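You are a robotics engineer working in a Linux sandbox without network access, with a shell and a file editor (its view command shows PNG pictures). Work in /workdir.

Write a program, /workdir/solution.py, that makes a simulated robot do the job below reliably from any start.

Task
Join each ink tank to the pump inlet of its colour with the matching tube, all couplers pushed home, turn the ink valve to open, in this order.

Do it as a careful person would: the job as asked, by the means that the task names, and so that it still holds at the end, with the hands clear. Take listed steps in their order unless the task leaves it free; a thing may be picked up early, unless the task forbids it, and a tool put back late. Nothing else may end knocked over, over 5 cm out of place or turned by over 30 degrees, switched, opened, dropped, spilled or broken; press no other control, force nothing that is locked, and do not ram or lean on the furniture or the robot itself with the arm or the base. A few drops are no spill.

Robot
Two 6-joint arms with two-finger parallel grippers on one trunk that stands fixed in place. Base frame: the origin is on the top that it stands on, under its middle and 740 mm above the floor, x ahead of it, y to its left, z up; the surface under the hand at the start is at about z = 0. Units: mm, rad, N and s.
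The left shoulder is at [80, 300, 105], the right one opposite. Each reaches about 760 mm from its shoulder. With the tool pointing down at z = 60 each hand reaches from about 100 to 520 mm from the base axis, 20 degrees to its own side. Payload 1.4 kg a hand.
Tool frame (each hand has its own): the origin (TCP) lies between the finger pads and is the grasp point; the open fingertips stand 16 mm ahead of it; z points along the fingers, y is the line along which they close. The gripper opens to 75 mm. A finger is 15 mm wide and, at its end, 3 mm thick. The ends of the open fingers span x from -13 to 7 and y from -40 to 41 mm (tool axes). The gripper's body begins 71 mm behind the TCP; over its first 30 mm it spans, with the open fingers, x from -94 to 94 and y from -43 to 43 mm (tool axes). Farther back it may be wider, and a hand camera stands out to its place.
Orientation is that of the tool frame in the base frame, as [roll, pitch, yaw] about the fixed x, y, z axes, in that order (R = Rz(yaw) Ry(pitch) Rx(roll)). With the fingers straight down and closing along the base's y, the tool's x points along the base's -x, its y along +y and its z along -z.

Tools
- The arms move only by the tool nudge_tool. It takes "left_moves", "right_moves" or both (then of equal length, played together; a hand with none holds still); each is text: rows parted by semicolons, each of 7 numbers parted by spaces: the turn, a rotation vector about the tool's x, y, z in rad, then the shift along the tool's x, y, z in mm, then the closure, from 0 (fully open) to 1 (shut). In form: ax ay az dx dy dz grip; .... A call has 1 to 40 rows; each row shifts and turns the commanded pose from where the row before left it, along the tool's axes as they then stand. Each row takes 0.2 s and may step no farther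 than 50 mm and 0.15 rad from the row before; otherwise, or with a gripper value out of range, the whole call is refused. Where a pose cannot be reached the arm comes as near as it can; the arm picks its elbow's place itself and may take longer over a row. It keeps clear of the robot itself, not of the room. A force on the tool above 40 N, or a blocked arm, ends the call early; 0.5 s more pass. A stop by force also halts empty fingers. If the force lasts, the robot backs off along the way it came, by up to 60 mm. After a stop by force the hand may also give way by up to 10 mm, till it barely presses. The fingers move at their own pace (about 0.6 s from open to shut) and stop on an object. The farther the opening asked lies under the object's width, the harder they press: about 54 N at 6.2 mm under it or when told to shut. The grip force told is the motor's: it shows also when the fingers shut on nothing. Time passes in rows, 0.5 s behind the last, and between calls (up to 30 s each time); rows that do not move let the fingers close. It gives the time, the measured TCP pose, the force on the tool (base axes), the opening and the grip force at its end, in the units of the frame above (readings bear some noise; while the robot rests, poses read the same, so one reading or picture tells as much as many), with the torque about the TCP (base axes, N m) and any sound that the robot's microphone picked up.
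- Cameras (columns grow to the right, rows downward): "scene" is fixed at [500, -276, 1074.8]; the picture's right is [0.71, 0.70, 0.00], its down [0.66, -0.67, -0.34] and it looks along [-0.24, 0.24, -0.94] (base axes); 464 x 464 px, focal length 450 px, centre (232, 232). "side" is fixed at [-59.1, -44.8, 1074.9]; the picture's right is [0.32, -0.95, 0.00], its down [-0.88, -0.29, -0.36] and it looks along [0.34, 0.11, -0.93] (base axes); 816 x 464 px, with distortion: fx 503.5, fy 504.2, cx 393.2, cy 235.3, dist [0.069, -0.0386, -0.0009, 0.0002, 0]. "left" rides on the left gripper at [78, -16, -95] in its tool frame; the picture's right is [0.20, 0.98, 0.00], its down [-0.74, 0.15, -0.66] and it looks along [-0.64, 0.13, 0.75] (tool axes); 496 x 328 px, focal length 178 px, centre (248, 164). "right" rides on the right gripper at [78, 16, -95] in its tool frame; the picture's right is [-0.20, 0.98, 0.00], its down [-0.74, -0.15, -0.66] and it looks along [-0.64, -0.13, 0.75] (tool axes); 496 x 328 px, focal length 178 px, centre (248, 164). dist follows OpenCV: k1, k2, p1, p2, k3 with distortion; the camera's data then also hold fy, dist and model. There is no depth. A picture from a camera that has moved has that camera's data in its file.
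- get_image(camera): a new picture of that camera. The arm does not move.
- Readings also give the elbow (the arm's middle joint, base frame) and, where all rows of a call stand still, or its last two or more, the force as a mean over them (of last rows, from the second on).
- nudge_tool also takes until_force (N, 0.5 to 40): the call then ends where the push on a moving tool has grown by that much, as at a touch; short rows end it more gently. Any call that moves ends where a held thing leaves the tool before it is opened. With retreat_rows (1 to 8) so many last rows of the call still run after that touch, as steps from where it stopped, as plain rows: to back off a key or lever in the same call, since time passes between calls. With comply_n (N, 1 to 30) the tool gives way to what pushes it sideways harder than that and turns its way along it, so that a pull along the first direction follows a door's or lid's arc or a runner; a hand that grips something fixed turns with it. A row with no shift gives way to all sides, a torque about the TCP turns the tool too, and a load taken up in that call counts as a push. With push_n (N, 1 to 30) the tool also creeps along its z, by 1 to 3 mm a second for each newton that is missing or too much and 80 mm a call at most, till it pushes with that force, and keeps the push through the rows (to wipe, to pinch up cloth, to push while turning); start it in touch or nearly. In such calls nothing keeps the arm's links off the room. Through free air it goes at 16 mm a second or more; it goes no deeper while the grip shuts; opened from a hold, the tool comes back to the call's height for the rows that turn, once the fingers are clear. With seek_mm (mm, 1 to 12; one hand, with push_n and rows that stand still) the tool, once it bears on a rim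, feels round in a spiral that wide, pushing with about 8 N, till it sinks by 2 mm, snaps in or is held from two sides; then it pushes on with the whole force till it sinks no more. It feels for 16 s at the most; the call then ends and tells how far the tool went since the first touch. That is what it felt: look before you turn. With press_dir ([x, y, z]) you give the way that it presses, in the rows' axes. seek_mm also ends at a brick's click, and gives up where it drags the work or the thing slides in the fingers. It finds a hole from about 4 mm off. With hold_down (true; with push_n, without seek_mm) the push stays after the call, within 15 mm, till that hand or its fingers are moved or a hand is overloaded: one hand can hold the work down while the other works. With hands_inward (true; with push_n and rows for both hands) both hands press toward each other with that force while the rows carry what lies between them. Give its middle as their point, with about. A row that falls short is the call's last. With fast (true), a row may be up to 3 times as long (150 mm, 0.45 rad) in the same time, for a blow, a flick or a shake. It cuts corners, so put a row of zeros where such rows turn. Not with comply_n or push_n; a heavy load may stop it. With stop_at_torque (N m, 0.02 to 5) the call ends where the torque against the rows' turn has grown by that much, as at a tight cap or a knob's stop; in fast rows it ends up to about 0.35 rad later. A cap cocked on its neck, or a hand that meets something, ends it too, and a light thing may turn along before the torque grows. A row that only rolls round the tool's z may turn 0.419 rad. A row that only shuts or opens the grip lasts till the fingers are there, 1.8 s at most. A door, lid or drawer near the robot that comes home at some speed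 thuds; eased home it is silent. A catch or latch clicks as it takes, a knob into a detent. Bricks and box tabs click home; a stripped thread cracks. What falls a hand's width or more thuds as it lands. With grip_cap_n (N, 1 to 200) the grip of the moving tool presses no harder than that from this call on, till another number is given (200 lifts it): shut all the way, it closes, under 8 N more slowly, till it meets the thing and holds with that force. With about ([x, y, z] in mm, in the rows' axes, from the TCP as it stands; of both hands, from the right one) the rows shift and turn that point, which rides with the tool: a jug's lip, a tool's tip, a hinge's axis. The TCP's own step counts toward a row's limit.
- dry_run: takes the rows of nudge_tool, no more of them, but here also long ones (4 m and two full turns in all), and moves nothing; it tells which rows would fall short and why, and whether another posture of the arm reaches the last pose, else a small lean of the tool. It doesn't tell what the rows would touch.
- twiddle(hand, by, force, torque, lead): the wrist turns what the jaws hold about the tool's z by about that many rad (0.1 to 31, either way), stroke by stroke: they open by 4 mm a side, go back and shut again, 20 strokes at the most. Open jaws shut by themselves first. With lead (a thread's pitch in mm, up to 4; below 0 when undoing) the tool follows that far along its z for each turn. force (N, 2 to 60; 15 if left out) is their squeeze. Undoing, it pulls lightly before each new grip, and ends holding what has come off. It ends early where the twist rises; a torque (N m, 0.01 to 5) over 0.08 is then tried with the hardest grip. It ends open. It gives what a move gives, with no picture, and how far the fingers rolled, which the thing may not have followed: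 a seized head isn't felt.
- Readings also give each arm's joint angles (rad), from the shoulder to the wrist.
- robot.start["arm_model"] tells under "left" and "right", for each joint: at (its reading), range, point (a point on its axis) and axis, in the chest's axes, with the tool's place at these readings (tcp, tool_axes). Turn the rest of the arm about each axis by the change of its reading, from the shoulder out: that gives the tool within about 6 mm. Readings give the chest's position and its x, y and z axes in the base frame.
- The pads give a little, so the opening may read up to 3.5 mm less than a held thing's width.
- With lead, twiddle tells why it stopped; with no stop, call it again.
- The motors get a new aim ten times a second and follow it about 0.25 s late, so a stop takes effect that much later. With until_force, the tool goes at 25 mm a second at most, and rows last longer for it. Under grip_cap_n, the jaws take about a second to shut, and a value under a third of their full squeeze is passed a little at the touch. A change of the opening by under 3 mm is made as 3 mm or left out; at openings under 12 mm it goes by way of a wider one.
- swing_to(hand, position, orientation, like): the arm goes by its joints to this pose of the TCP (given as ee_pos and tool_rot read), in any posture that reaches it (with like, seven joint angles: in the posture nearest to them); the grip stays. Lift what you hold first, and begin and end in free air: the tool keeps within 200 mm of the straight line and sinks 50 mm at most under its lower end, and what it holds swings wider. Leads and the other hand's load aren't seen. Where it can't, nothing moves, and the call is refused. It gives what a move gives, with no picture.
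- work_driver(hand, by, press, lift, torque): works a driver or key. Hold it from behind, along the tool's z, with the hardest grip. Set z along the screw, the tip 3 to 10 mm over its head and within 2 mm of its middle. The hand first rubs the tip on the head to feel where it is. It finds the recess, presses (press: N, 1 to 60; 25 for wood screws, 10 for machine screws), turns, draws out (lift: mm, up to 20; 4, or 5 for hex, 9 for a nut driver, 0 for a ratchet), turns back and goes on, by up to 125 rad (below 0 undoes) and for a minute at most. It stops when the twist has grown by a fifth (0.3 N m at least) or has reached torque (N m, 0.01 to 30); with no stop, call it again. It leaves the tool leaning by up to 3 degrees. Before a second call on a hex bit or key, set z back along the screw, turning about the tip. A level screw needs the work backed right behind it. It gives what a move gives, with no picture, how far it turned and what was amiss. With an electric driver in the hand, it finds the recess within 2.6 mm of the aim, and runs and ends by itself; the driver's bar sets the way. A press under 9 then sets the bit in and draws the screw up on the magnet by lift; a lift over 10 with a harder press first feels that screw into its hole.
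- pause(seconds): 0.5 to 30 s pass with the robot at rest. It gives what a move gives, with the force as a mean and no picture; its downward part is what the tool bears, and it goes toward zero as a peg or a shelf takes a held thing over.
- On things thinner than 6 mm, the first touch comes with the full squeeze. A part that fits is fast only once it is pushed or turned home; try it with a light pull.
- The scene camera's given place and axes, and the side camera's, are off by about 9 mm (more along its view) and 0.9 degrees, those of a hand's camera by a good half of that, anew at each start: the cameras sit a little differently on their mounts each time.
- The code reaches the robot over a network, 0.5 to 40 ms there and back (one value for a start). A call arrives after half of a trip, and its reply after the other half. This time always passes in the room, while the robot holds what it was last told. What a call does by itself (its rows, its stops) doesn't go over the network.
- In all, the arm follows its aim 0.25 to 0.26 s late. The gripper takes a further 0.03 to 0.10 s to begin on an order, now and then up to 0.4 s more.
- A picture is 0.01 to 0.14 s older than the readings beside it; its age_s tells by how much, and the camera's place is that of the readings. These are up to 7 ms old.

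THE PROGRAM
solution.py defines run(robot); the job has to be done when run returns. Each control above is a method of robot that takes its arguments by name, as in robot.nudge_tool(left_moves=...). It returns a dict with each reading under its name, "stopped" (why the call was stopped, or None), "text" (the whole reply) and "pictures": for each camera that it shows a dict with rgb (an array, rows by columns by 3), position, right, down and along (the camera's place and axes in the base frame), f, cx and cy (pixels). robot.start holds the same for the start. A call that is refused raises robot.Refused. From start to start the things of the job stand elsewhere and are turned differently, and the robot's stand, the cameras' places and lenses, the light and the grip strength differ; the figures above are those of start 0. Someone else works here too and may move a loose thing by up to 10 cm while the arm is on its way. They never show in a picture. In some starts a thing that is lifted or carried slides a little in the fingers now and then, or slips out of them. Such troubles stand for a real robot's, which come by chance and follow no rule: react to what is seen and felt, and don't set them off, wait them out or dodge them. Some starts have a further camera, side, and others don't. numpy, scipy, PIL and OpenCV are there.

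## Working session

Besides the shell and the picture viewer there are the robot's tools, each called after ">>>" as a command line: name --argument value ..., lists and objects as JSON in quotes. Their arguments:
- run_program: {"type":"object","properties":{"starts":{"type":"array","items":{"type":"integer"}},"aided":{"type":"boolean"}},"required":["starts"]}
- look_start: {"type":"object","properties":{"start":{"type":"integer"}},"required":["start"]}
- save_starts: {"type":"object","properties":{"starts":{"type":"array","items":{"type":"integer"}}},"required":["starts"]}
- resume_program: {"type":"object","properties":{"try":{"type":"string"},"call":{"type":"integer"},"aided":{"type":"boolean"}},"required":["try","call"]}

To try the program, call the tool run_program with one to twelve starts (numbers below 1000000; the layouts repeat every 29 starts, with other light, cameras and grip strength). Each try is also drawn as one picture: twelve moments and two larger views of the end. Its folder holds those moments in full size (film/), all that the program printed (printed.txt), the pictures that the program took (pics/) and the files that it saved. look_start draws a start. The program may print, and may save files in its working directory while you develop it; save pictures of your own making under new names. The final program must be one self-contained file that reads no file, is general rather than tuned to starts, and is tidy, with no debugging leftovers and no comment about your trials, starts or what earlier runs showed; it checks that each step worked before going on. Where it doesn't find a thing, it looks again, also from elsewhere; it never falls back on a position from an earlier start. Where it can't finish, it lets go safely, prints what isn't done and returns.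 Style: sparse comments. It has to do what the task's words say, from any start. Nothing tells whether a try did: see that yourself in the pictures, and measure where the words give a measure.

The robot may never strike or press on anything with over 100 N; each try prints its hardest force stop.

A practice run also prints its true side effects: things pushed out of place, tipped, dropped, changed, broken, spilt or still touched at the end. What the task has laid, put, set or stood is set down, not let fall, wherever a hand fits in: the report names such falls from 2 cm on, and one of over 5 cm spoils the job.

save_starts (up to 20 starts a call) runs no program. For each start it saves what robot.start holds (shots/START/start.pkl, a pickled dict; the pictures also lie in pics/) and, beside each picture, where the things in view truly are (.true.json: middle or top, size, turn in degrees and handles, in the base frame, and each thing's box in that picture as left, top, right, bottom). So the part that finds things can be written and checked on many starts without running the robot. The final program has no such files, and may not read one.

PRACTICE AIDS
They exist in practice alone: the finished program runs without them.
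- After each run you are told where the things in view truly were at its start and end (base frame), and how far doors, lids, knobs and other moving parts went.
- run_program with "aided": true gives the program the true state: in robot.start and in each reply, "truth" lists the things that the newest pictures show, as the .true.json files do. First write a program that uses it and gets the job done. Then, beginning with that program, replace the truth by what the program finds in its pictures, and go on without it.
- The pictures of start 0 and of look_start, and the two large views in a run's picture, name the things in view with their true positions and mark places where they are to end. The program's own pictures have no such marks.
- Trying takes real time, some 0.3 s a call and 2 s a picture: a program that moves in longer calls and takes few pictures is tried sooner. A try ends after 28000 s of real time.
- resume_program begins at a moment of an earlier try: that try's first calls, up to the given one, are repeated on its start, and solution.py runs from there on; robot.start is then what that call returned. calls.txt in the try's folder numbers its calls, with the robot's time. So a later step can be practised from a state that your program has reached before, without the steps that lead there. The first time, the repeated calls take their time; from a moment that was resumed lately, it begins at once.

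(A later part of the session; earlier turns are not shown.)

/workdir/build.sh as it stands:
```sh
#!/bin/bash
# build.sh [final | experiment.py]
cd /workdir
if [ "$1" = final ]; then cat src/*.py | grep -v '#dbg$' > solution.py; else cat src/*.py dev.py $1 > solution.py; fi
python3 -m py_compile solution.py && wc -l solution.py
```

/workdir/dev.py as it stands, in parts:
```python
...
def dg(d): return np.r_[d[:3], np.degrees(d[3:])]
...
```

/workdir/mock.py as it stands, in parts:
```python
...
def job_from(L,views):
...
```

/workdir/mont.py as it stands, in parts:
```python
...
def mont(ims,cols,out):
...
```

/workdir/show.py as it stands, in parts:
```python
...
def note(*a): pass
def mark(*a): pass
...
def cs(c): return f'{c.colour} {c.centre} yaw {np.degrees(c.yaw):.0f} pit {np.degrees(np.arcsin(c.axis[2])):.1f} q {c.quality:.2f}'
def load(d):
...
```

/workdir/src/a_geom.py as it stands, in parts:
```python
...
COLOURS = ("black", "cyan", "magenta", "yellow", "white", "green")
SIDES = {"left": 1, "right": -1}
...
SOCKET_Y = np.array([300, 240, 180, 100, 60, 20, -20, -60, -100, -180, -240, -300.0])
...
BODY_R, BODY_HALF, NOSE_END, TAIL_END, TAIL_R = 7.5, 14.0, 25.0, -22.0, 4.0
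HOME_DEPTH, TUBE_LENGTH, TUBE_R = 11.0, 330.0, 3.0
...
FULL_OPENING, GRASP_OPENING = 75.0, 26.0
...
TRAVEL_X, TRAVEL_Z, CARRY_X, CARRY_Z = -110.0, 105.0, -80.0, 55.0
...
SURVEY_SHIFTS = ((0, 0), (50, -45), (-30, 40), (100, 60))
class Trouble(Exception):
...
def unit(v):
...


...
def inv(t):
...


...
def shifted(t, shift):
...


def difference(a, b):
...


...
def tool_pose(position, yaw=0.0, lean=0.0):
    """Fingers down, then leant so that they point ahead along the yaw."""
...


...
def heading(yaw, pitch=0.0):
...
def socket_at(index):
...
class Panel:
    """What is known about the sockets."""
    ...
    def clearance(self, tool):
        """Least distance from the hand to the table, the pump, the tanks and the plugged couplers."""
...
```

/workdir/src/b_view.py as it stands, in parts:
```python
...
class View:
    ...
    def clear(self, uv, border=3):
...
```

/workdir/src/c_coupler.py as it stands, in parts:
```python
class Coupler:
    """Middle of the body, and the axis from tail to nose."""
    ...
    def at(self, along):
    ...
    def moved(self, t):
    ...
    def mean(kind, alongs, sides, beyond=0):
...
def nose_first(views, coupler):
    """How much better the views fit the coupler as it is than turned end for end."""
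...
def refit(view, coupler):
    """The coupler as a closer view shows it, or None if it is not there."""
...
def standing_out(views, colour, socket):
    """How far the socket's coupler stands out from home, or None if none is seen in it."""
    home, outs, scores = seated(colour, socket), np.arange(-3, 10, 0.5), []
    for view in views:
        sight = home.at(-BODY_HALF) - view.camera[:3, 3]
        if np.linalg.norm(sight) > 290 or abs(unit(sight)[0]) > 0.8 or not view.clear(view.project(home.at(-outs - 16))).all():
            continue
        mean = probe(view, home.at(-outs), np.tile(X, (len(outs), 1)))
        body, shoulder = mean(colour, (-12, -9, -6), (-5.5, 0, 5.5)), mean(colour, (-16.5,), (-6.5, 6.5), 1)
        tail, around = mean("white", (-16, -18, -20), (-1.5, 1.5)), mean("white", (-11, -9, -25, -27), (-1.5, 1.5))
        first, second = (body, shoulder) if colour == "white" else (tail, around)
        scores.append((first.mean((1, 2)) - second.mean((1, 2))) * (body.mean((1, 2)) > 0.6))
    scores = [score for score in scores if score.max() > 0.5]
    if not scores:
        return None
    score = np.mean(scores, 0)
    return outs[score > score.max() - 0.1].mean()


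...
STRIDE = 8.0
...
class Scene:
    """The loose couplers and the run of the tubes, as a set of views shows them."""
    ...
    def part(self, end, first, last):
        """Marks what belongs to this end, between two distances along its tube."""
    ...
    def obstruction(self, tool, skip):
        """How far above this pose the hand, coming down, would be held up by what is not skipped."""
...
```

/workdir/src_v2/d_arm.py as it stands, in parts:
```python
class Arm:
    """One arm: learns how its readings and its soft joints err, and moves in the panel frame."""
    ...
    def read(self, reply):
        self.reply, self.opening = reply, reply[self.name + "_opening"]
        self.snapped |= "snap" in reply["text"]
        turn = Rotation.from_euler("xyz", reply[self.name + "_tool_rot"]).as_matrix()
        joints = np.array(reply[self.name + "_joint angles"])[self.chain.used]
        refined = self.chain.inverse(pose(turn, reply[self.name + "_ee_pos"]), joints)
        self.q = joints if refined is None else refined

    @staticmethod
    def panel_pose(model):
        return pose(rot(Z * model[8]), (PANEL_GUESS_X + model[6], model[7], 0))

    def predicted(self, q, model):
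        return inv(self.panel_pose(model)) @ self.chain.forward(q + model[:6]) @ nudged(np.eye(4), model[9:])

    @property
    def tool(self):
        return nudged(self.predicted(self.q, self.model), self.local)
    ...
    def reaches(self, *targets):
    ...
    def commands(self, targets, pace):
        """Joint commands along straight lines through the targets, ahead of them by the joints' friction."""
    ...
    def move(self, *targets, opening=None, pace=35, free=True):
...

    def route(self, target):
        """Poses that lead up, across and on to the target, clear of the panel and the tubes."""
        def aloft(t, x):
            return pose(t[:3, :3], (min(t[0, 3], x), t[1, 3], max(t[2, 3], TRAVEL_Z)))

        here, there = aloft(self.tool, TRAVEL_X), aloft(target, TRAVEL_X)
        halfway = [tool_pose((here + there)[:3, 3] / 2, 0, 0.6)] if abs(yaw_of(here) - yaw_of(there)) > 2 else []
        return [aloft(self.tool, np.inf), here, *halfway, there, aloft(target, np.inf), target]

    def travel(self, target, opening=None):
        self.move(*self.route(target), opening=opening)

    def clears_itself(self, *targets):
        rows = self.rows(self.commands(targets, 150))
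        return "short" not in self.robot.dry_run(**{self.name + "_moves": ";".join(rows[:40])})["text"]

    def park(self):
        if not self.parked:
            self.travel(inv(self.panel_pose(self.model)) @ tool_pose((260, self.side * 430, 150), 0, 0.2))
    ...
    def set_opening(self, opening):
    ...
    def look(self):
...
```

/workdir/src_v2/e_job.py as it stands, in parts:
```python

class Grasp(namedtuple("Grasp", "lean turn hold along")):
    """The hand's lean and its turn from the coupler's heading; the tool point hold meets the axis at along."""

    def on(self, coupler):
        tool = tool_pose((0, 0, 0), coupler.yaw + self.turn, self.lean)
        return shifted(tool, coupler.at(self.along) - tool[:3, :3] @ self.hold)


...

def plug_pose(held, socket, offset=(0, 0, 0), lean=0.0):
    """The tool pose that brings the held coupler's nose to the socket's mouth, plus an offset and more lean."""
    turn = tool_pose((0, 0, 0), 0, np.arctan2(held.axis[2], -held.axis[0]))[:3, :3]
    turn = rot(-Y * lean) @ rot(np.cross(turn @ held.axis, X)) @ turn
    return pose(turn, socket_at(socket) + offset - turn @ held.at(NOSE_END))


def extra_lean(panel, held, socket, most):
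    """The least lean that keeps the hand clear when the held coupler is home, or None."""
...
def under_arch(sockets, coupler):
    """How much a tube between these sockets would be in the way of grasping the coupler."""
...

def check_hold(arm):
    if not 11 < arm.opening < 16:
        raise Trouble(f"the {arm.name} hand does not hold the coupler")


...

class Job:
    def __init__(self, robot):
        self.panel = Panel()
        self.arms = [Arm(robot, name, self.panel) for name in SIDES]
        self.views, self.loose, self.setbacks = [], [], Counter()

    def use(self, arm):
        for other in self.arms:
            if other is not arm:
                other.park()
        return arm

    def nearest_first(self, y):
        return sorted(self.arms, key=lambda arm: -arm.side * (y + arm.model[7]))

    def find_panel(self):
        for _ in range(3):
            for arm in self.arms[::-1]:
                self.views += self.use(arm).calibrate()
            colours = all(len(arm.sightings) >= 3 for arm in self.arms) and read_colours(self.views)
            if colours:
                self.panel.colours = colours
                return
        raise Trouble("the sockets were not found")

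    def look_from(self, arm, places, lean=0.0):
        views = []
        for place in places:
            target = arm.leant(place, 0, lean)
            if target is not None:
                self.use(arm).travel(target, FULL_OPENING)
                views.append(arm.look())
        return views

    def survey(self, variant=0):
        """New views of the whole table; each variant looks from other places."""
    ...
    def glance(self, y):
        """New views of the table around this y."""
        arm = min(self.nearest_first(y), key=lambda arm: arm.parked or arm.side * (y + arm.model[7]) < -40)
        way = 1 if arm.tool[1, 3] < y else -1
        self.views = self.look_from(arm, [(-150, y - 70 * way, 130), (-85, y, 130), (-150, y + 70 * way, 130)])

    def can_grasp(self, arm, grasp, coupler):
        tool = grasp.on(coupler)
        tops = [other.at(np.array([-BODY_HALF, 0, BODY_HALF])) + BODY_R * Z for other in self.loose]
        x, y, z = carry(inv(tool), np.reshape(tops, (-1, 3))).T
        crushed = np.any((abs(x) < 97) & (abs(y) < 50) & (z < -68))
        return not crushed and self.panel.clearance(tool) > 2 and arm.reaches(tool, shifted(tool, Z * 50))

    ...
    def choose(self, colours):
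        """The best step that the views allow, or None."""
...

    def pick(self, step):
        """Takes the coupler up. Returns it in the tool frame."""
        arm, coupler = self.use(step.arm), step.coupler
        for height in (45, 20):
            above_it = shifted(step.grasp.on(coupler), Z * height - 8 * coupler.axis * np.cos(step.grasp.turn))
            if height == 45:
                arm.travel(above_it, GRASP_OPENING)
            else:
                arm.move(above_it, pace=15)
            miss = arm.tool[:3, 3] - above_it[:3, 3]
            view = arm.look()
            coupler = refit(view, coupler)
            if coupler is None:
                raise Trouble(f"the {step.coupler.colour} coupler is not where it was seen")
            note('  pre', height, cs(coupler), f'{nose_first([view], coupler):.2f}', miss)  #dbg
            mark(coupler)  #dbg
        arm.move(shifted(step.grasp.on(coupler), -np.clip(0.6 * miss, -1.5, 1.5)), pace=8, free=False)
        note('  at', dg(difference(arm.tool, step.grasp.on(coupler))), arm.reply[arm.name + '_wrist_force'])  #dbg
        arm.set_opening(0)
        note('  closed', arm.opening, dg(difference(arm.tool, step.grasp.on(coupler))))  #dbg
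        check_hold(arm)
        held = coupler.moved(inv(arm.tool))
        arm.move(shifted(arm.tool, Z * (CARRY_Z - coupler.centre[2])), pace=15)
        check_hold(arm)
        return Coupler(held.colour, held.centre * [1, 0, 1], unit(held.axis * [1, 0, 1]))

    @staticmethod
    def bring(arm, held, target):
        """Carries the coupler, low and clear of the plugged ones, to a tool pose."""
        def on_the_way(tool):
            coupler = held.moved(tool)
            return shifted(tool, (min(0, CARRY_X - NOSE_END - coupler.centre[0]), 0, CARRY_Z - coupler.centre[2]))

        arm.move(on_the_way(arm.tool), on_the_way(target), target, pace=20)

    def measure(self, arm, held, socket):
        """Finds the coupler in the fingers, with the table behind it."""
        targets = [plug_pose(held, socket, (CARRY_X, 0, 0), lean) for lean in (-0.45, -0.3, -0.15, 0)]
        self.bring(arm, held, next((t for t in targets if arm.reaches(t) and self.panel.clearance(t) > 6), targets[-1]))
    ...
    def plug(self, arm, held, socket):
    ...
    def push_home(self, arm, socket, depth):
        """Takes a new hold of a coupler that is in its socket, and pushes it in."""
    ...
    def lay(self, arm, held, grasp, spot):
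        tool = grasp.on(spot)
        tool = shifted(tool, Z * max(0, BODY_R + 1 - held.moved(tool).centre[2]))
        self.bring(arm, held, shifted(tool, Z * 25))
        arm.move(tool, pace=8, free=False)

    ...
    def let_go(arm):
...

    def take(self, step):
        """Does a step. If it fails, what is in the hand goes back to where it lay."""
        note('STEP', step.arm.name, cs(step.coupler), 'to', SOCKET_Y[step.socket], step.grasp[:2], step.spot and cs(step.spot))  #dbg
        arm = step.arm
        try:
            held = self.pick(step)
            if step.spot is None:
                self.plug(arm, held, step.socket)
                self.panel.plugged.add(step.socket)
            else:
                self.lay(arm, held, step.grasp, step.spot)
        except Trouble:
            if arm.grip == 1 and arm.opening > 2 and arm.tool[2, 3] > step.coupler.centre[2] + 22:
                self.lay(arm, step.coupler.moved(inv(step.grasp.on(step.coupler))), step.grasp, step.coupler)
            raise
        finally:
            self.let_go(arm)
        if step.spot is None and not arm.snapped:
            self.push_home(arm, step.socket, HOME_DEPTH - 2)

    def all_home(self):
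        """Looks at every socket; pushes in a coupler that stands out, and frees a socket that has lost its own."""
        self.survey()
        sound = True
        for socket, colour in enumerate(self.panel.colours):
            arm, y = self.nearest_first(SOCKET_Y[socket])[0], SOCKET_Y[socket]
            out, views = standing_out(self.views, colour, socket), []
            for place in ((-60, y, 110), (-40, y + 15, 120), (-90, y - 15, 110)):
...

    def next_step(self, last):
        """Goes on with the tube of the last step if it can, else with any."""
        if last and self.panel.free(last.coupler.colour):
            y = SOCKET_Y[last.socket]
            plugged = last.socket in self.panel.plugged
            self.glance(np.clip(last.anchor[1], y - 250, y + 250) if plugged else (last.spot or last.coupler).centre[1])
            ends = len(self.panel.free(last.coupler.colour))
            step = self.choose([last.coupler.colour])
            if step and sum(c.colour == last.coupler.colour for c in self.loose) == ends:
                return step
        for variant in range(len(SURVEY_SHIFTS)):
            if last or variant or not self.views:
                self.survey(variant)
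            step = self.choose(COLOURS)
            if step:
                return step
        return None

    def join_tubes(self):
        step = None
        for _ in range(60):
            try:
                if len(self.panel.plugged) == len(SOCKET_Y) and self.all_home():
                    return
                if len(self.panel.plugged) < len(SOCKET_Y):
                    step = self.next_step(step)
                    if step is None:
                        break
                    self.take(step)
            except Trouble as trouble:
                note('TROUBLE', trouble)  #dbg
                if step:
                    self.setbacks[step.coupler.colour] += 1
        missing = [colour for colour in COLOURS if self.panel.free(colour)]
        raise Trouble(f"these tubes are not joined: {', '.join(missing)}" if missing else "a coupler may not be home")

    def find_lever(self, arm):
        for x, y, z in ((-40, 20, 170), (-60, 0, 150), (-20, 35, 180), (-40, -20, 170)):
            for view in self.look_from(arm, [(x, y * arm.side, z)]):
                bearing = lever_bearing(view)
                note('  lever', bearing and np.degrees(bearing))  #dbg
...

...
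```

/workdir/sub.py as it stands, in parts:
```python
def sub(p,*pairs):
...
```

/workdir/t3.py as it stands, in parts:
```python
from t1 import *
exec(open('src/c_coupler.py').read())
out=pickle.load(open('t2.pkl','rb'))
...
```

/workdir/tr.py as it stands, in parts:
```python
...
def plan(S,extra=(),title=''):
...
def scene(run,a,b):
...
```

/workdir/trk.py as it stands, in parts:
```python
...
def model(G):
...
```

View /workdir/v/a.png

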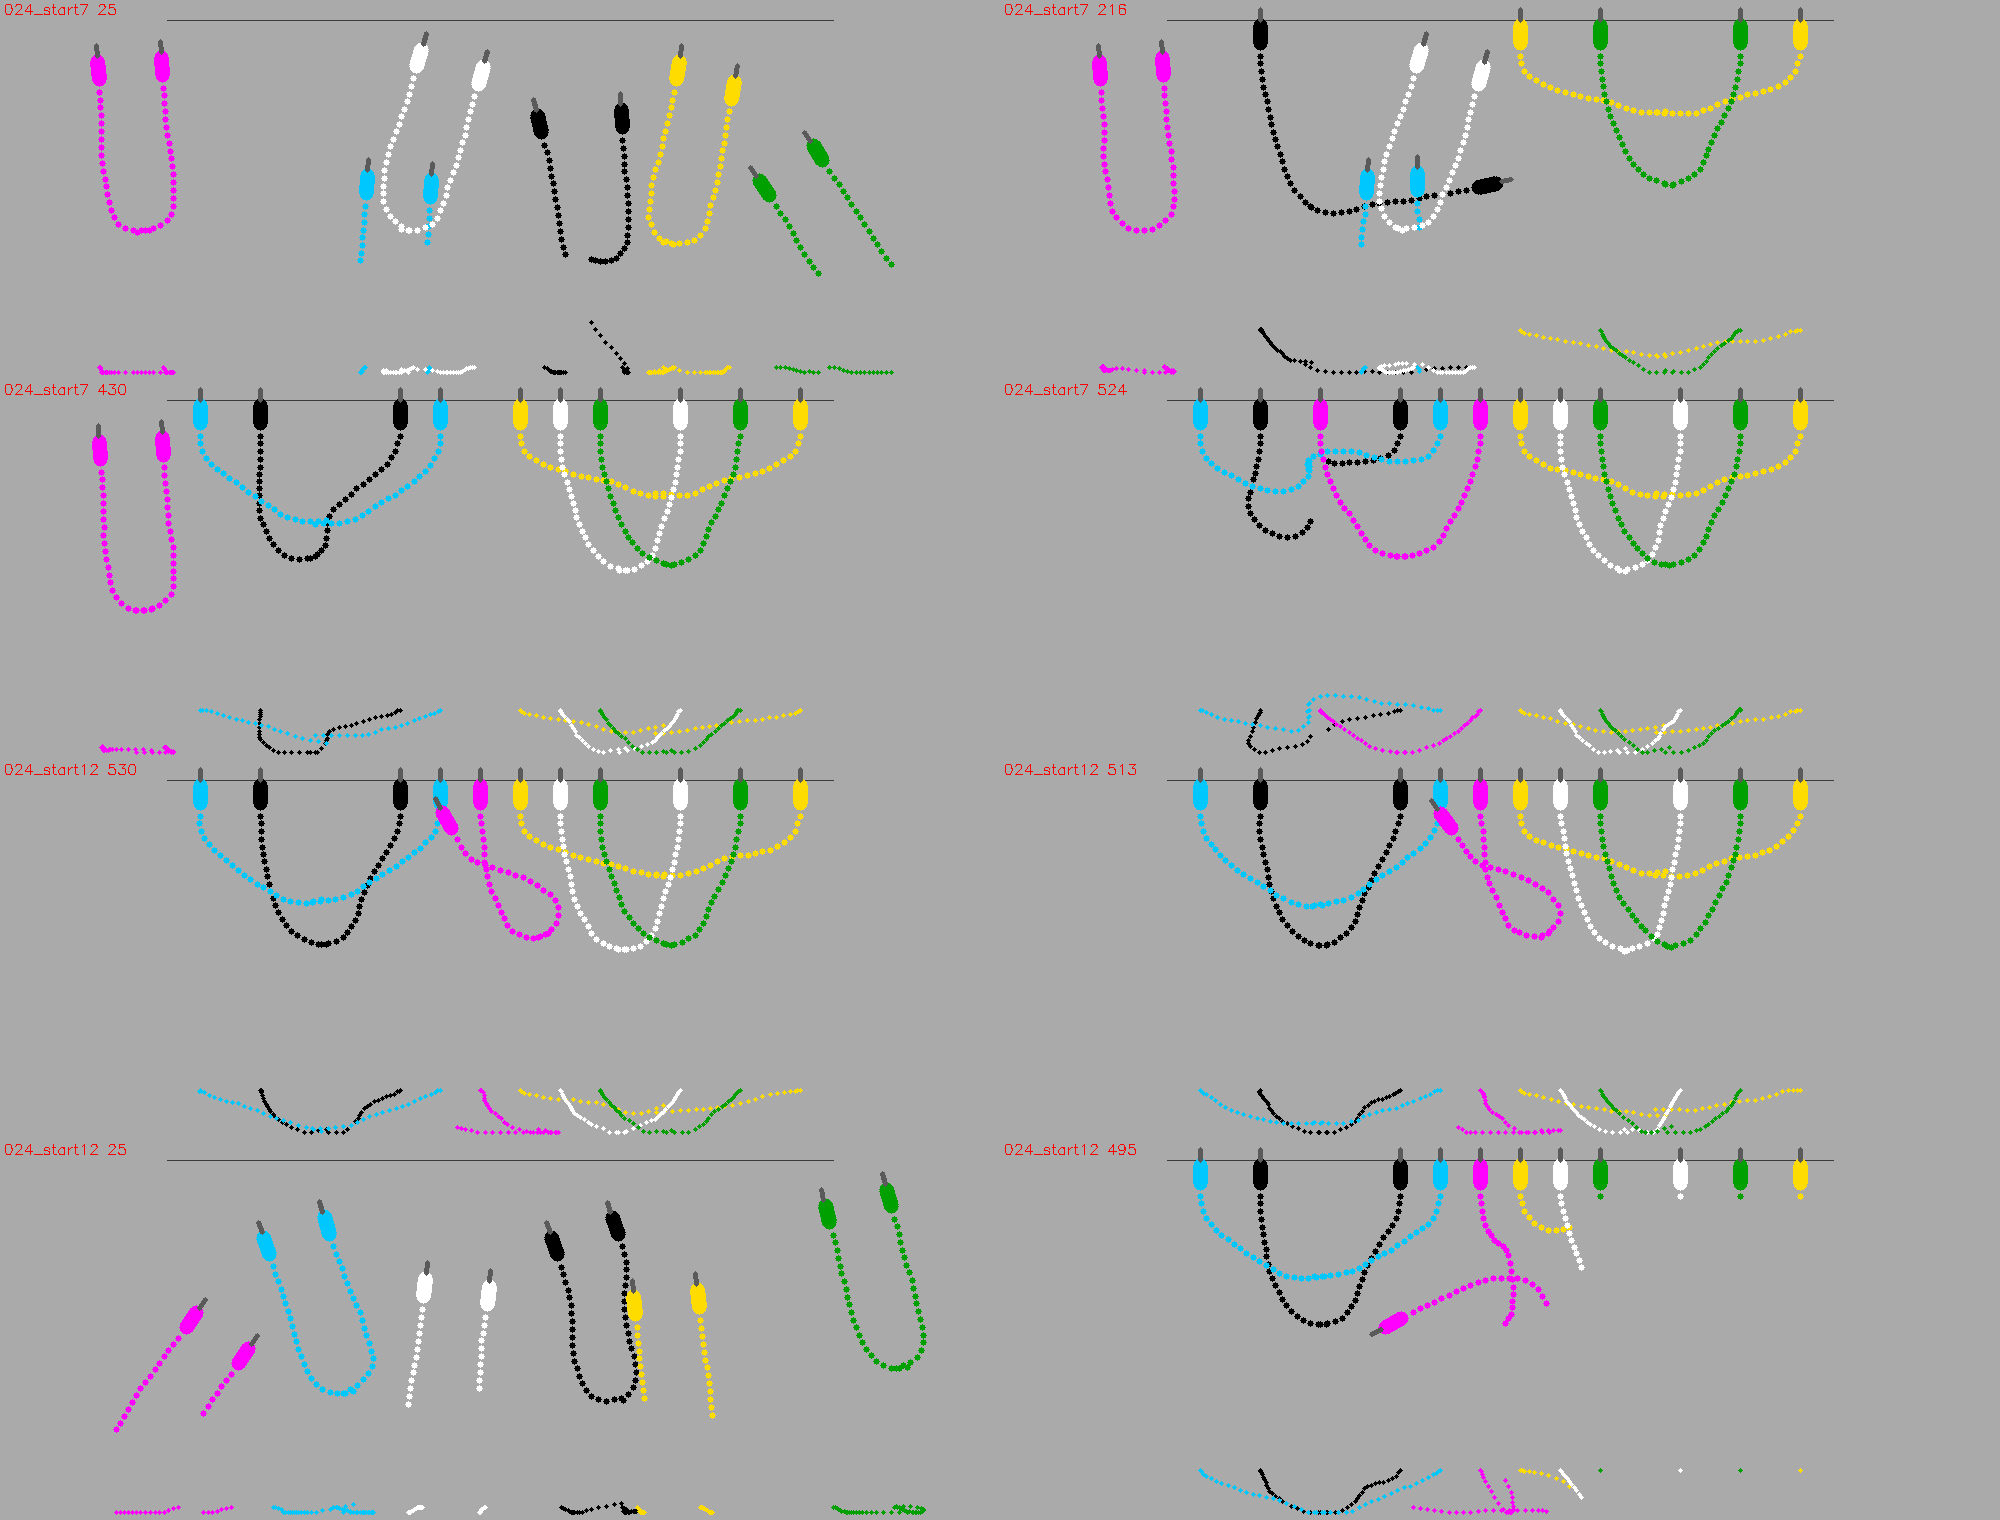

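```bash
cd /workdir && python3 - <<'E'
from sub import sub
s=open('src/e_job.py').read()
def cut(a,b,new):
    global s
    i=s.index(a); j=s.index(b,i); s=s[:i]+new+s[j:]
cut('class Grasp(','def plug_pose','''class Grasp(namedtuple("Grasp", "lean turn hold along slack")):
    """The hand's lean and its turn from the coupler's heading.

    The tool point hold meets the axis at along; the hand may come to rest too high by slack.
    """

    def on(self, coupler):
        tool = tool_pose((0, 0, 0), coupler.yaw + self.turn, self.lean)
        return shifted(tool, coupler.at(self.along) - tool[:3, :3] @ self.hold)


# The gripper's body needs the greater lean to clear the tanks, and the lesser one to clear the table.
PLUG_GRASPS = [Grasp(0.63, 0, (1.5, 0, 9.5), -5, 2), Grasp(0.735, 0, (1.5, 0, 10), -8.5, 2)]
SEATED_GRASP = Grasp(0.87, 0, (1.5, 0, 9), -7, 0)
SHIFT_GRASPS = [Grasp(lean, turn, (1, 0, 12), -3, 4) for turn in (0, np.pi) for lean in (0.45, 0.15, 0.65, -0.2)]
TUBE_GRASPS = [Grasp(lean, turn, (1, 0, 13), 0, 1) for turn in (0, np.pi) for lean in (0.45, 0.15, 0.65)]
TUBE_OPENING = 4.0

# "plug" takes a coupler to its socket. "shift" lays it at a spot, for a better grasp. "tug" does so with a piece
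# of the tube, where the fingers cannot get at the coupler.
Step = namedtuple("Step", "kind arm coupler grasp task spot")
EFFORT = {"plug": 0, "shift": 35, "tug": 90}
# Side is 1 if the socket is the left one of its colour, else -1. Anchor is where the tube's other end is.
Task = namedtuple("Task", "socket side anchor tied")


''')
cut('class Job:','    def use(','''class Planner:
    """Chooses the next step from what a set of views shows."""

    def __init__(self, arms, panel, views, daring):
        self.arms, self.panel, self.daring = arms, panel, daring
        self.scene = Scene(views, panel)

    def can_grasp(self, arm, grasp, coupler, skip):
        tool = grasp.on(coupler)
        return (self.scene.obstruction(tool, skip) < grasp.slack + self.daring and self.panel.clearance(tool) > 2
                and arm.reaches(tool, shifted(tool, Z * 50)))

    def can_plug(self, arm, held, socket):
        lean = extra_lean(self.panel, held, socket, 0.025)
        tool = plug_pose(held, socket, X * HOME_DEPTH, lean or 0)
        return lean is not None and arm.reaches(tool, shifted(tool, (-60, 0, 50)))

    def pluggers(self, coupler, socket):
        arms = nearest_first(self.arms, (SOCKET_Y[socket] + coupler.centre[1]) / 2)
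        return [(arm, grasp) for arm, grasp in itertools.product(arms, PLUG_GRASPS)
                if self.can_plug(arm, coupler.moved(inv(grasp.on(coupler))), socket)]

    def plugs(self, coupler, task):
        for arm, grasp in self.pluggers(coupler, task.socket):
            if self.can_grasp(arm, grasp, coupler, self.scene.part(coupler, -99, 30)):
                yield Step("plug", arm, coupler, grasp, task, None)

    def spots(self, coupler, task, skip):
        """Places to lay the coupler, best first: those from which it can be plugged even if the tube turns it."""
        rated = []
        for x, apart in itertools.product(range(-85, -210, -20), range(60, 620, 20)):
            place = np.array([x, task.anchor[1] + task.side * apart, BODY_R])
            span = np.linalg.norm(place - task.anchor)
            ease = task.side * min(0.0047 * apart - 0.0035 * (x + 70), 1.3)
            if abs(place[1]) > 400 or task.tied and span > 270:
                continue
            sprung = Coupler(coupler.colour, place + (12, 8 * task.side, 0), heading(ease))
            for share in (1, 0.5, 0):
                spot = Coupler(coupler.colour, place, heading(ease * share))
                cost = (40 * self.scene.crowding(spot, skip) + spot.apart(coupler) / 10 + abs(x + 115) / 6
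                        + 15 * abs(ease) * abs(share - 0.5) + max(100 - apart, 0, span - 200) / 2)
                rated.append((cost, spot, sprung))
        rated = sorted(rated, key=lambda entry: entry[0])[:150]
        pluggers = self.pluggers(Coupler(coupler.colour, (0, 0, 0), X), task.socket)
        for demands in (2, 1, 0):
            for _, *outcomes in rated:
                if all(any(self.can_grasp(*plugger, outcome, skip) for plugger in pluggers)
                       for outcome in outcomes[:demands]):
                    yield outcomes[0]

    def holds(self, grasps, coupler, skip):
        return [(arm, grasp) for grasp in grasps for arm in nearest_first(self.arms, coupler.centre[1])
                if self.can_grasp(arm, grasp, coupler, skip)]

    def shifts(self, coupler, task):
        holds = self.holds(SHIFT_GRASPS, coupler, self.scene.part(coupler, -99, 30))
        moving = self.scene.part(coupler, -99, TUBE_LENGTH)
        for spot in self.spots(coupler, task, moving) if holds else ():
            for arm, grasp in holds:
                if self.can_grasp(arm, grasp, spot, moving):
                    yield Step("shift", arm, coupler, grasp, task, spot)

    def tugs(self, end, task):
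        """End is a loose coupler or, if that is not in sight, the one at the tube's other end."""
        run, loose = self.scene.runs[end], end in self.scene.loose
        moving = self.scene.part(end, -99 if loose else TUBE_LENGTH / 2, 999)
        for k in range(2, len(run) - 1) if loose else range(len(run) - 3, 20, -1):
            to_tail = k * STRIDE if loose else TUBE_LENGTH - k * STRIDE
            piece = Coupler(end.colour, (*run[k, :2], max(TUBE_R, run[k, 2] - 5)),
                            unit(run[k - 1] - run[k + 1]) * (1 if loose else -1))
            holds = self.holds(TUBE_GRASPS, piece, self.scene.part(end, k * STRIDE - 45, k * STRIDE + 45))
            for spot in self.spots(piece, task, moving) if holds else ():
                spot = Coupler(end.colour, (*spot.at(-min(to_tail - TAIL_END, 60))[:2], TUBE_R + 3), spot.axis)
                if task.tied and np.linalg.norm(spot.centre - task.anchor) > 0.9 * (TUBE_LENGTH - to_tail):
                    continue
                for arm, grasp in holds:
                    if spot.apart(piece) > 40 and self.can_grasp(arm, grasp, spot, moving):
                        yield Step("tug", arm, piece, grasp, task, spot)

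    def tasks(self, colour):
        """What is left to do for a tube, by coupler; its left end is for the left socket."""
        free, ends = self.panel.free(colour), [end for end in self.scene.runs if end.colour == colour]
        if len(free) == 1:
            anchor = ends[0].centre
            return {ends[-1]: Task(free[0], np.sign(SOCKET_Y[free[0]] - anchor[1]), anchor, True)}
        if len(free) == 2 and len(ends) == 2:
            left, right = ends
            if np.cross(left.axis + right.axis + X / 2, left.centre - right.centre)[2] < 0:
                left, right = right, left
            return {left: Task(free[0], 1, right.centre, False), right: Task(free[1], -1, left.centre, False)}
        if len(free) == 2 and ends:
            anchor = self.scene.runs[ends[0]][-1]
            side = 1 if ends[0].centre[1] > anchor[1] else -1
            return {ends[0]: Task(free[side < 0], side, anchor, False)}
        return {}

    def cost(self, coupler, task):
        """A begun tube comes first; then one that lies free, will cover no coupler and will not cross itself."""
        crowding = 20 * self.scene.crowding(coupler, self.scene.part(coupler, -99, TUBE_LENGTH))
        if task.tied:
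            return min(crowding, 30) - 80
        crosses = (SOCKET_Y[task.socket] - task.anchor[1]) * task.side < 0
        drag = max(0, np.linalg.norm(socket_at(task.socket) - task.anchor) - 200)
        covered = sum(under_arch(self.panel.free(coupler.colour), other) for other in self.scene.loose
                      if other.colour != coupler.colour)
        return crowding + 90 * crosses + drag / 8 + 25 * covered

    def steps(self, colours, tries):
        """Possible steps, best first. What has been tried often comes later."""
        rated = []
        for colour in colours:
            for end, task in self.tasks(colour).items():
                ways = {"tug": self.tugs}
                if end in self.scene.loose:
                    ways.update(plug=self.plugs, shift=self.shifts)
                cost = self.cost(end, task) + 10 * tries[colour].total()
                note(' option', cs(end), 'to', SOCKET_Y[task.socket], f'cost {cost:.0f}')  #dbg
                rated += [(cost + EFFORT[kind] + 25 * tries[colour][kind], way(end, task)) for kind, way in ways.items()]
        for _, steps in sorted(rated, key=lambda pair: pair[0]):
            yield from itertools.islice(steps, 3)


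class Job:
    def __init__(self, robot):
        self.panel = Panel()
        self.arms = [Arm(robot, name, self.panel) for name in SIDES]
        self.views, self.tries = [], {colour: Counter() for colour in COLOURS}

''')
cut('    def nearest_first(self, y)','    def find_panel','')
s=s.replace('def check_hold(arm):','''def nearest_first(arms, y):
    return sorted(arms, key=lambda arm: -arm.side * (y + arm.model[7]))


def check_hold(arm):''')
s=s.replace('self.nearest_first(','nearest_first(self.arms, ')
cut('    def can_grasp(self, arm, grasp, coupler):','    def pick(','''    def choose(self, steps):
        """The first of the steps that the arm can get to without meeting the robot itself, or None."""
        for step in steps:
            if self.use(step.arm).clears_itself(*step.arm.route(step.grasp.on(step.coupler))):
                return step
        return None

''')
cut('    def pick(','    @staticmethod\n    def bring','''    def pick(self, step):
        """Takes the coupler up. Returns it in the tool frame."""
        arm, coupler = step.arm, step.coupler
        for height in (45, 20):
            above_it = shifted(step.grasp.on(coupler), Z * height - 8 * coupler.axis * np.cos(step.grasp.turn))
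            if height == 45:
                arm.travel(above_it, GRASP_OPENING)
            else:
                arm.move(above_it, pace=15)
            miss = arm.tool[:3, 3] - above_it[:3, 3]
            view = arm.look()
            coupler = refit(view, coupler)
            if coupler is None:
                raise Trouble(f"the {step.coupler.colour} coupler is not where it was seen")
            note('  pre', height, cs(coupler), f'{nose_first([view], coupler):.2f}', miss)  #dbg
            mark(coupler)  #dbg
        arm.settle(step.grasp.on(coupler), np.clip(0.6 * miss, -1.5, 1.5))
        arm.set_opening(0)
        note('  closed', arm.opening, dg(difference(arm.tool, step.grasp.on(coupler))))  #dbg
        check_hold(arm)
        held = coupler.moved(inv(arm.tool))
        arm.move(shifted(arm.tool, Z * (CARRY_Z - coupler.centre[2])), pace=15)
        check_hold(arm)
        return Coupler(held.colour, held.centre * [1, 0, 1], unit(held.axis * [1, 0, 1]))

    @staticmethod
    def pinch(step):
        """Takes a piece of tube up with a light grip. Returns it in the tool frame."""
        arm, tool = step.arm, step.grasp.on(step.coupler)
        arm.travel(shifted(tool, Z * 45), GRASP_OPENING)
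        arm.look()
        arm.settle(tool)
        arm.set_opening(TUBE_OPENING)
        note('  pinched', arm.opening, arm.reply[arm.name + '_finger_force'])  #dbg
        arm.move(shifted(arm.tool, Z * (CARRY_Z - step.coupler.centre[2])), pace=15)
        return step.coupler.moved(inv(tool))

''')
s=s.replace("max(0, BODY_R + 1 - held.moved(tool).centre[2])","max(0, spot.centre[2] + 1 - held.moved(tool).centre[2])")
s=s.replace('''        arm.look()
        arm.move(tool, pace=8, free=False)
        arm.set_opening(0)''','''        arm.look()
        arm.settle(tool)
        arm.set_opening(0)''')
cut('    def take(','    def all_home','''    def take(self, step):
        """Does a step. If it fails, what is in the hand goes back to where it lay."""
        note('STEP', step.kind, step.arm.name, cs(step.coupler), 'to', SOCKET_Y[step.task.socket], step.grasp[:2], step.spot and cs(step.spot), 't', step.arm.reply['t'])  #dbg
        arm, socket, tries = self.use(step.arm), step.task.socket, self.tries[step.coupler.colour]
        tries[step.kind] += 1
        try:
            held = self.pinch(step) if step.kind == "tug" else self.pick(step)
            if step.kind == "plug":
                self.plug(arm, held, socket)
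                self.panel.plugged.add(socket)
                tries.clear()
            else:
                self.lay(arm, held, step.grasp, step.spot)
        except Trouble:
            if arm.grip == 1 and arm.opening > 2 and arm.tool[2, 3] > step.coupler.centre[2] + 22:
                self.lay(arm, step.coupler.moved(inv(step.grasp.on(step.coupler))), step.grasp, step.coupler)
            raise
        finally:
            self.let_go(arm)
        if step.kind == "plug" and not arm.snapped:
            self.push_home(arm, socket, HOME_DEPTH - 2)

''')
cut('    def next_step(','    def find_lever','''    def next_step(self, last):
        """Goes on with the tube of the last step if it can, else with any."""
        colour = last and last.coupler.colour
        if last and self.panel.free(colour) and self.tries[colour].total() < 3:
            y = SOCKET_Y[last.task.socket]
            if last.task.socket in self.panel.plugged:
                self.glance(np.clip(last.task.anchor[1], y - 250, y + 250))
            else:
                self.glance((last.spot or last.coupler).centre[1])
            planner = Planner(self.arms, self.panel, self.views, 0)
            if sum(end.colour == colour for end in planner.scene.runs) == 2:
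                steps = planner.steps([colour], self.tries)
                step = self.choose(itertools.takewhile(lambda step: step.kind != "tug", steps))
                if step:
                    return step
        for variant in range(len(SURVEY_SHIFTS)):
            if last or variant:
                self.survey(variant)
            step = self.choose(Planner(self.arms, self.panel, self.views, 2 * variant).steps(COLOURS, self.tries))
            if step:
                return step
        return None

    def join_tubes(self):
        step = None
        for _ in range(70):
            try:
                if len(self.panel.plugged) == len(SOCKET_Y) and self.all_home():
                    return
                if len(self.panel.plugged) < len(SOCKET_Y):
                    step = self.next_step(step)
                    if step is None:
                        break
                    self.take(step)
            except Trouble as trouble:
                print(f"Trying again: {trouble}.")
                note('TROUBLE', trouble)  #dbg
        missing = [colour for colour in COLOURS if self.panel.free(colour)]
        raise Trouble(f"these tubes are not joined: {', '.join(missing)}" if missing else "a coupler may not be home")

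''')
open('src/e_job.py','w').write(s)
sub('d_arm.py',('''    def route(self, target):''','''    def settle(self, target, miss=np.zeros(3)):
        """Eases to a pose near things, allowing for the expected miss, and corrects what is left of it."""
        for _ in range(2):
            self.move(shifted(target, -miss), pace=8, free=False)
            left = (self.tool - target)[:3, 3]
            note('  at', dg(difference(self.tool, target)), self.reply[self.name + '_wrist_force'])  #dbg
            if np.linalg.norm(left) < 1.8:
                return
            miss = miss + np.clip(0.7 * left, -2.5, 2.5)

    def route(self, target):'''),
('''        rows = self.rows(self.commands(targets, 150))
''','''        try:
            rows = self.rows(self.commands(targets, 150))
        except Trouble:
            return False
'''),
('''        self.move(*self.route(target), opening=opening)''','''        self.move(*self.route(target), opening=opening, pace=44)'''))
sub('c_coupler.py',('''    return outs[score > score.max() - 0.1].mean()''','''    # A white body merges with its white tail, and so looks longer.
    return outs[score > score.max() - 0.1].mean() - 3 * (colour == "white")'''))
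E
cat > pl.py <<'E'
from tr import *
import show
def go(run,a,b,kinds=None):
    L=load(run); V=[e for e in L if a<e['n']<=b and e['opening']>70]; j=job_from(L,V)
    t=time.process_time(); P=Planner(j.arms,j.panel,j.views,0); t1=time.process_time()
    st=next((s for s in P.steps(COLOURS,j.tries) if not kinds or s.kind in kinds),None)
    print(run,b,len(V),'scene %.1f plan %.1f'%(t1-t,time.process_time()-t1), st and (st.kind,st.arm.name,cs(st.coupler),SOCKET_Y[st.task.socket],st.grasp[:2],st.spot and cs(st.spot)))
    return plan(P.scene,(st.coupler,st.spot) if st else (),f'{run} {b} {st and st.kind}')
if __name__=='__main__':
    mont([go(*a) for a in eval(sys.argv[1])],2,'v/a.png')
E
python3 pl.py "[('024_start7',0,25),('024_start7',200,216),('024_start7',294,305),('024_start7',450,460),('024_start12',514,530),('024_start12',128,139),('024_start12',425,448),('024_start12',480,495)]"
```

```text
024_start7 25 12 scene 4.6 plan 0.0 ('plug', 'right', 'yellow [ -70.4 -233.1    7.4] yaw -10 pit 0.0 q 5.07', np.float64(-300.0), (0.735, 0), None)
024_start7 216 8 scene 2.0 plan 0.0 ('plug', 'left', 'black [-165.1   12.4    7.9] yaw -77 pit -0.1 q 2.02', np.float64(100.0), (0.735, 0), None)
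024_start7 305 3 scene 0.9 plan 0.1 ('shift', 'left', 'cyan [-156.8  129.3    7.6] yaw 21 pit 0.3 q 1.84', np.float64(300.0), (0.45, 0), 'cyan [-85.  180.    7.5] yaw 18 pit 0.0 q 0.00')
024_start7 460 3 scene 0.4 plan 0.1 ('shift', 'right', 'magenta [-162.6  222.4    8. ] yaw 76 pit 0.1 q 1.50', np.float64(180.0), (0.45, 0), 'magenta [-165.   120.     7.5] yaw 23 pit 0.0 q 0.00')
024_start12 530 8 scene 0.9 plan 0.2 ('tug', 'right', 'magenta [-92.7  -8.    3. ] yaw 71 pit 0.0 q 0.00', np.float64(180.0), (0.45, 0), 'magenta [-202.    81.2    6. ] yaw 18 pit 0.0 q 0.00')
024_start12 139 3 scene 1.1 plan 0.0 ('plug', 'right', 'yellow [-143.8 -141.     7.6] yaw 39 pit -0.2 q 3.72', np.float64(-20.0), (0.735, 0), None)
024_start12 448 8 scene 0.8 plan 0.2 ('tug', 'left', 'magenta [-207.9  298.9    3. ] yaw -10 pit 3.1 q 0.00', np.float64(20.0), (0.45, 0), 'magenta [-238.9  226.2    6. ] yaw -27 pit 0.0 q 0.00')
024_start12 495 3 scene 0.4 plan 0.1 ('shift', 'right', 'magenta [-162.8  106.2    7.3] yaw 119 pit -0.0 q 1.53', np.float64(180.0), (0.45, 0), 'magenta [-165.   120.     7.5] yaw 23 pit 0.0 q 0.00')
```

View /workdir/v/a.png

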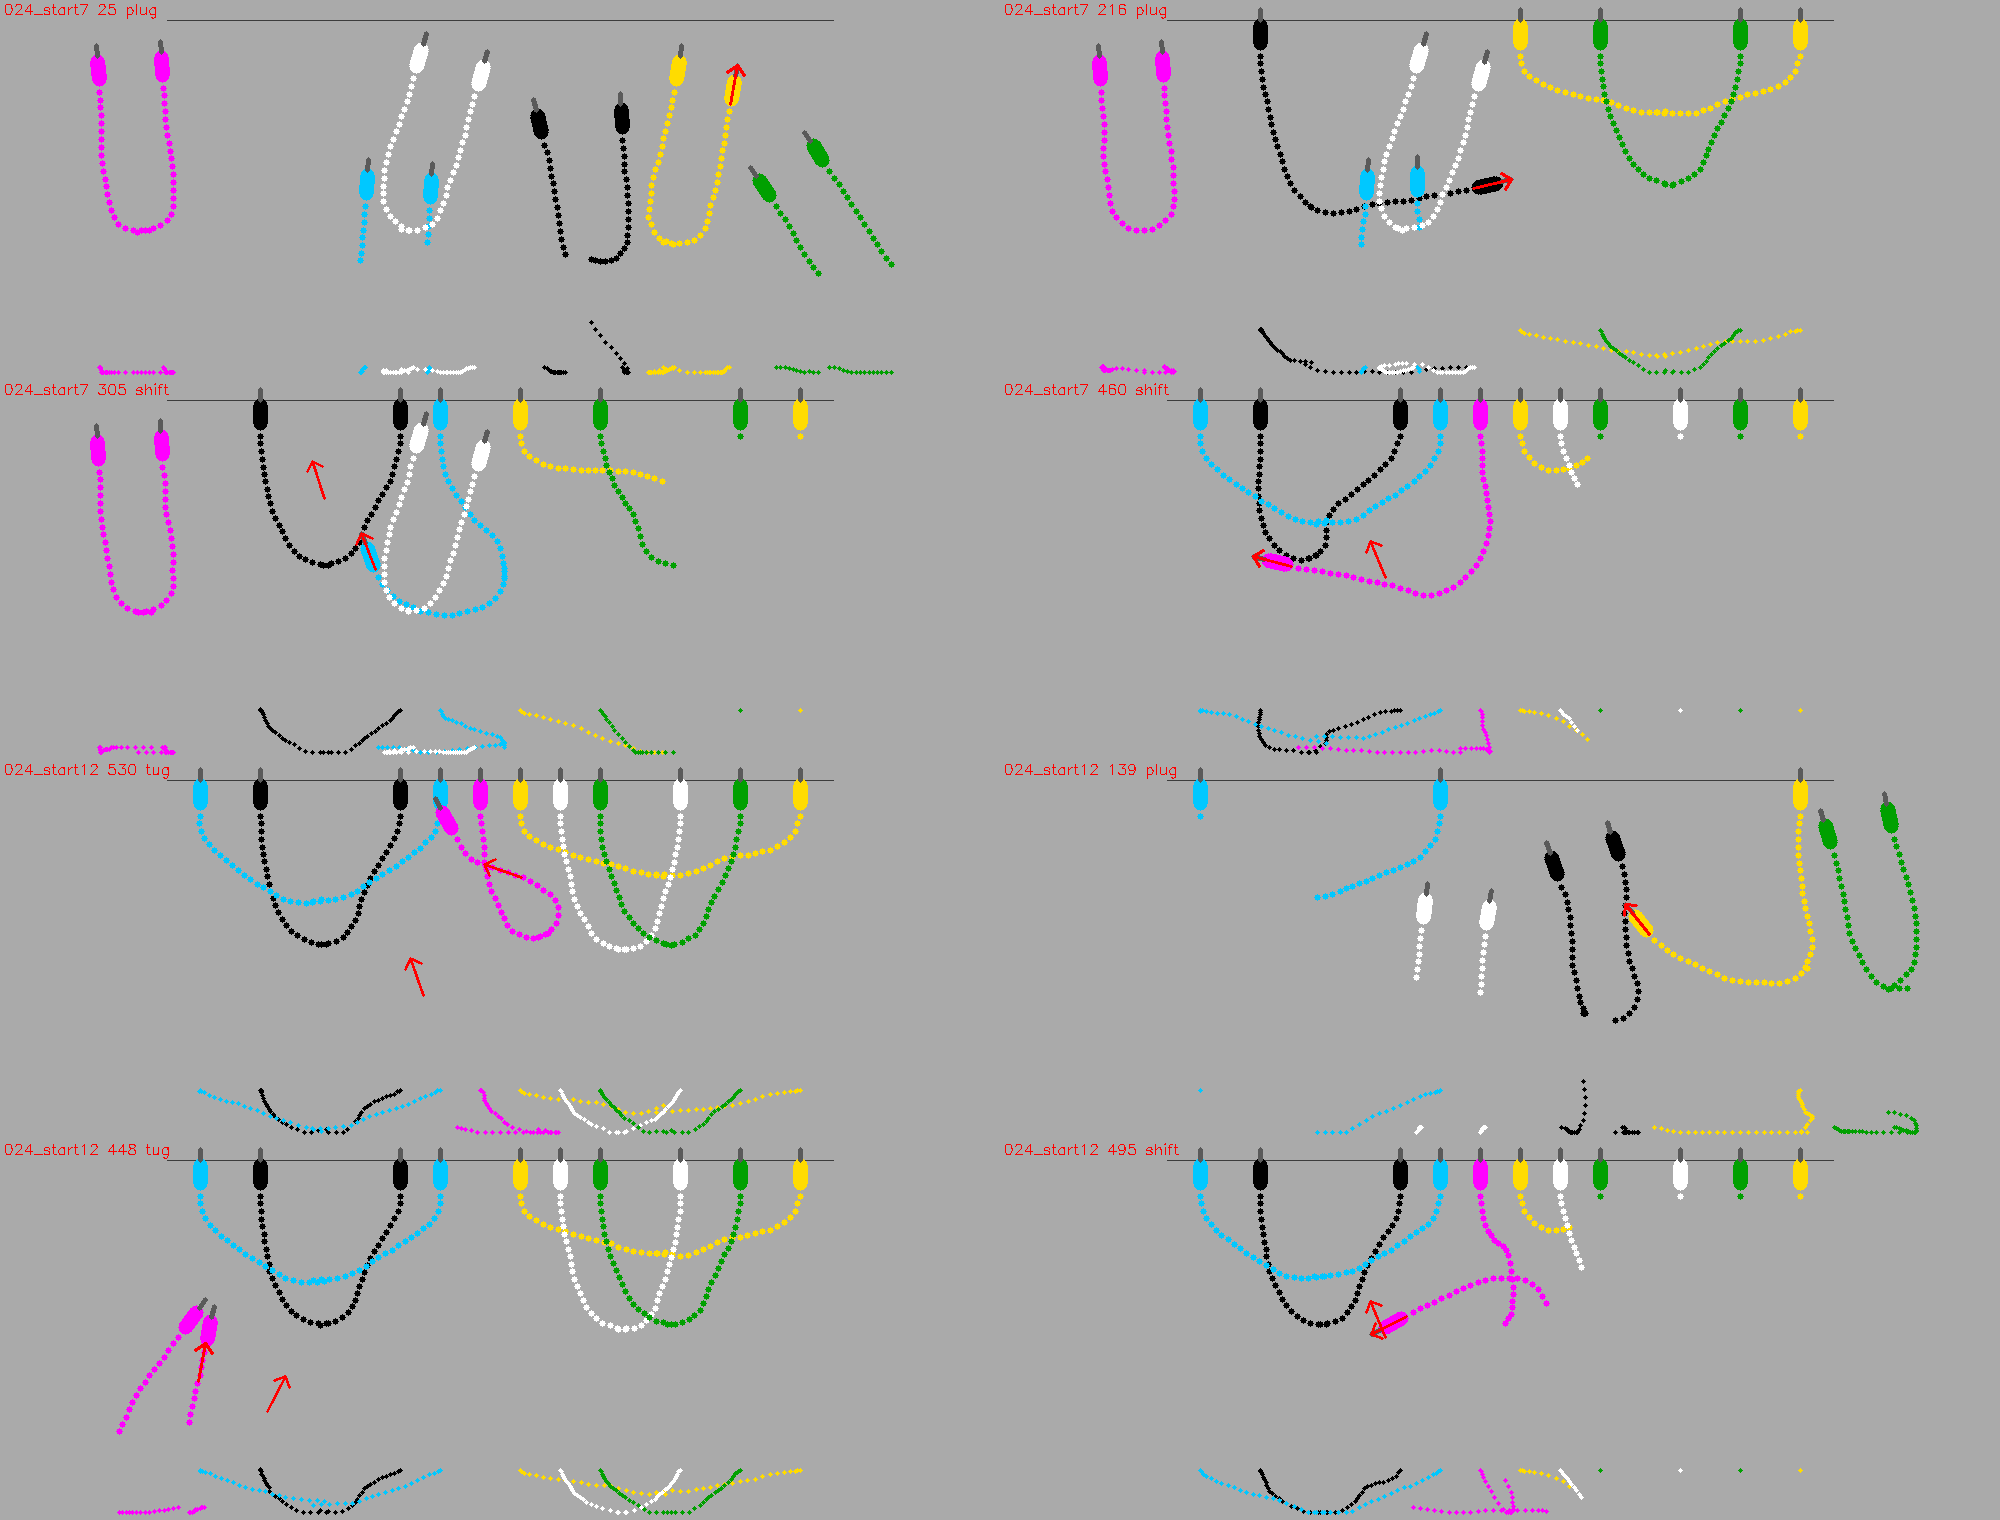

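```bash
cd /workdir && ./build.sh final && python3 -m pyflakes solution.py 2>/dev/null | head; ./build.sh; cat > rep.sh <<'E'
#!/bin/bash
# rep.sh NNN : short report of a batch
for d in /workdir/runs/$1_start*; do echo "== $(basename $d) $(tail -n1 $d/out.txt) steps: $(grep -c 'STEP plug' $d/out.txt)p $(grep -c 'STEP shift' $d/out.txt)s $(grep -c 'STEP tug' $d/out.txt)t touches $(grep -c ' touch ' $d/out.txt)"; grep "TROUBLE\|STOP\|FAILED\|Error" $d/out.txt | cut -c1-130; grep " seat " $d/out.txt | awk '{printf "%s%s ", $5, ($6>0?"*":"")}'; grep " lever " $d/out.txt | awk '{printf "L%.0f ", $3}'; echo; done
E
chmod +x rep.sh
```

```text
1674 solution.py
1734 solution.py
```

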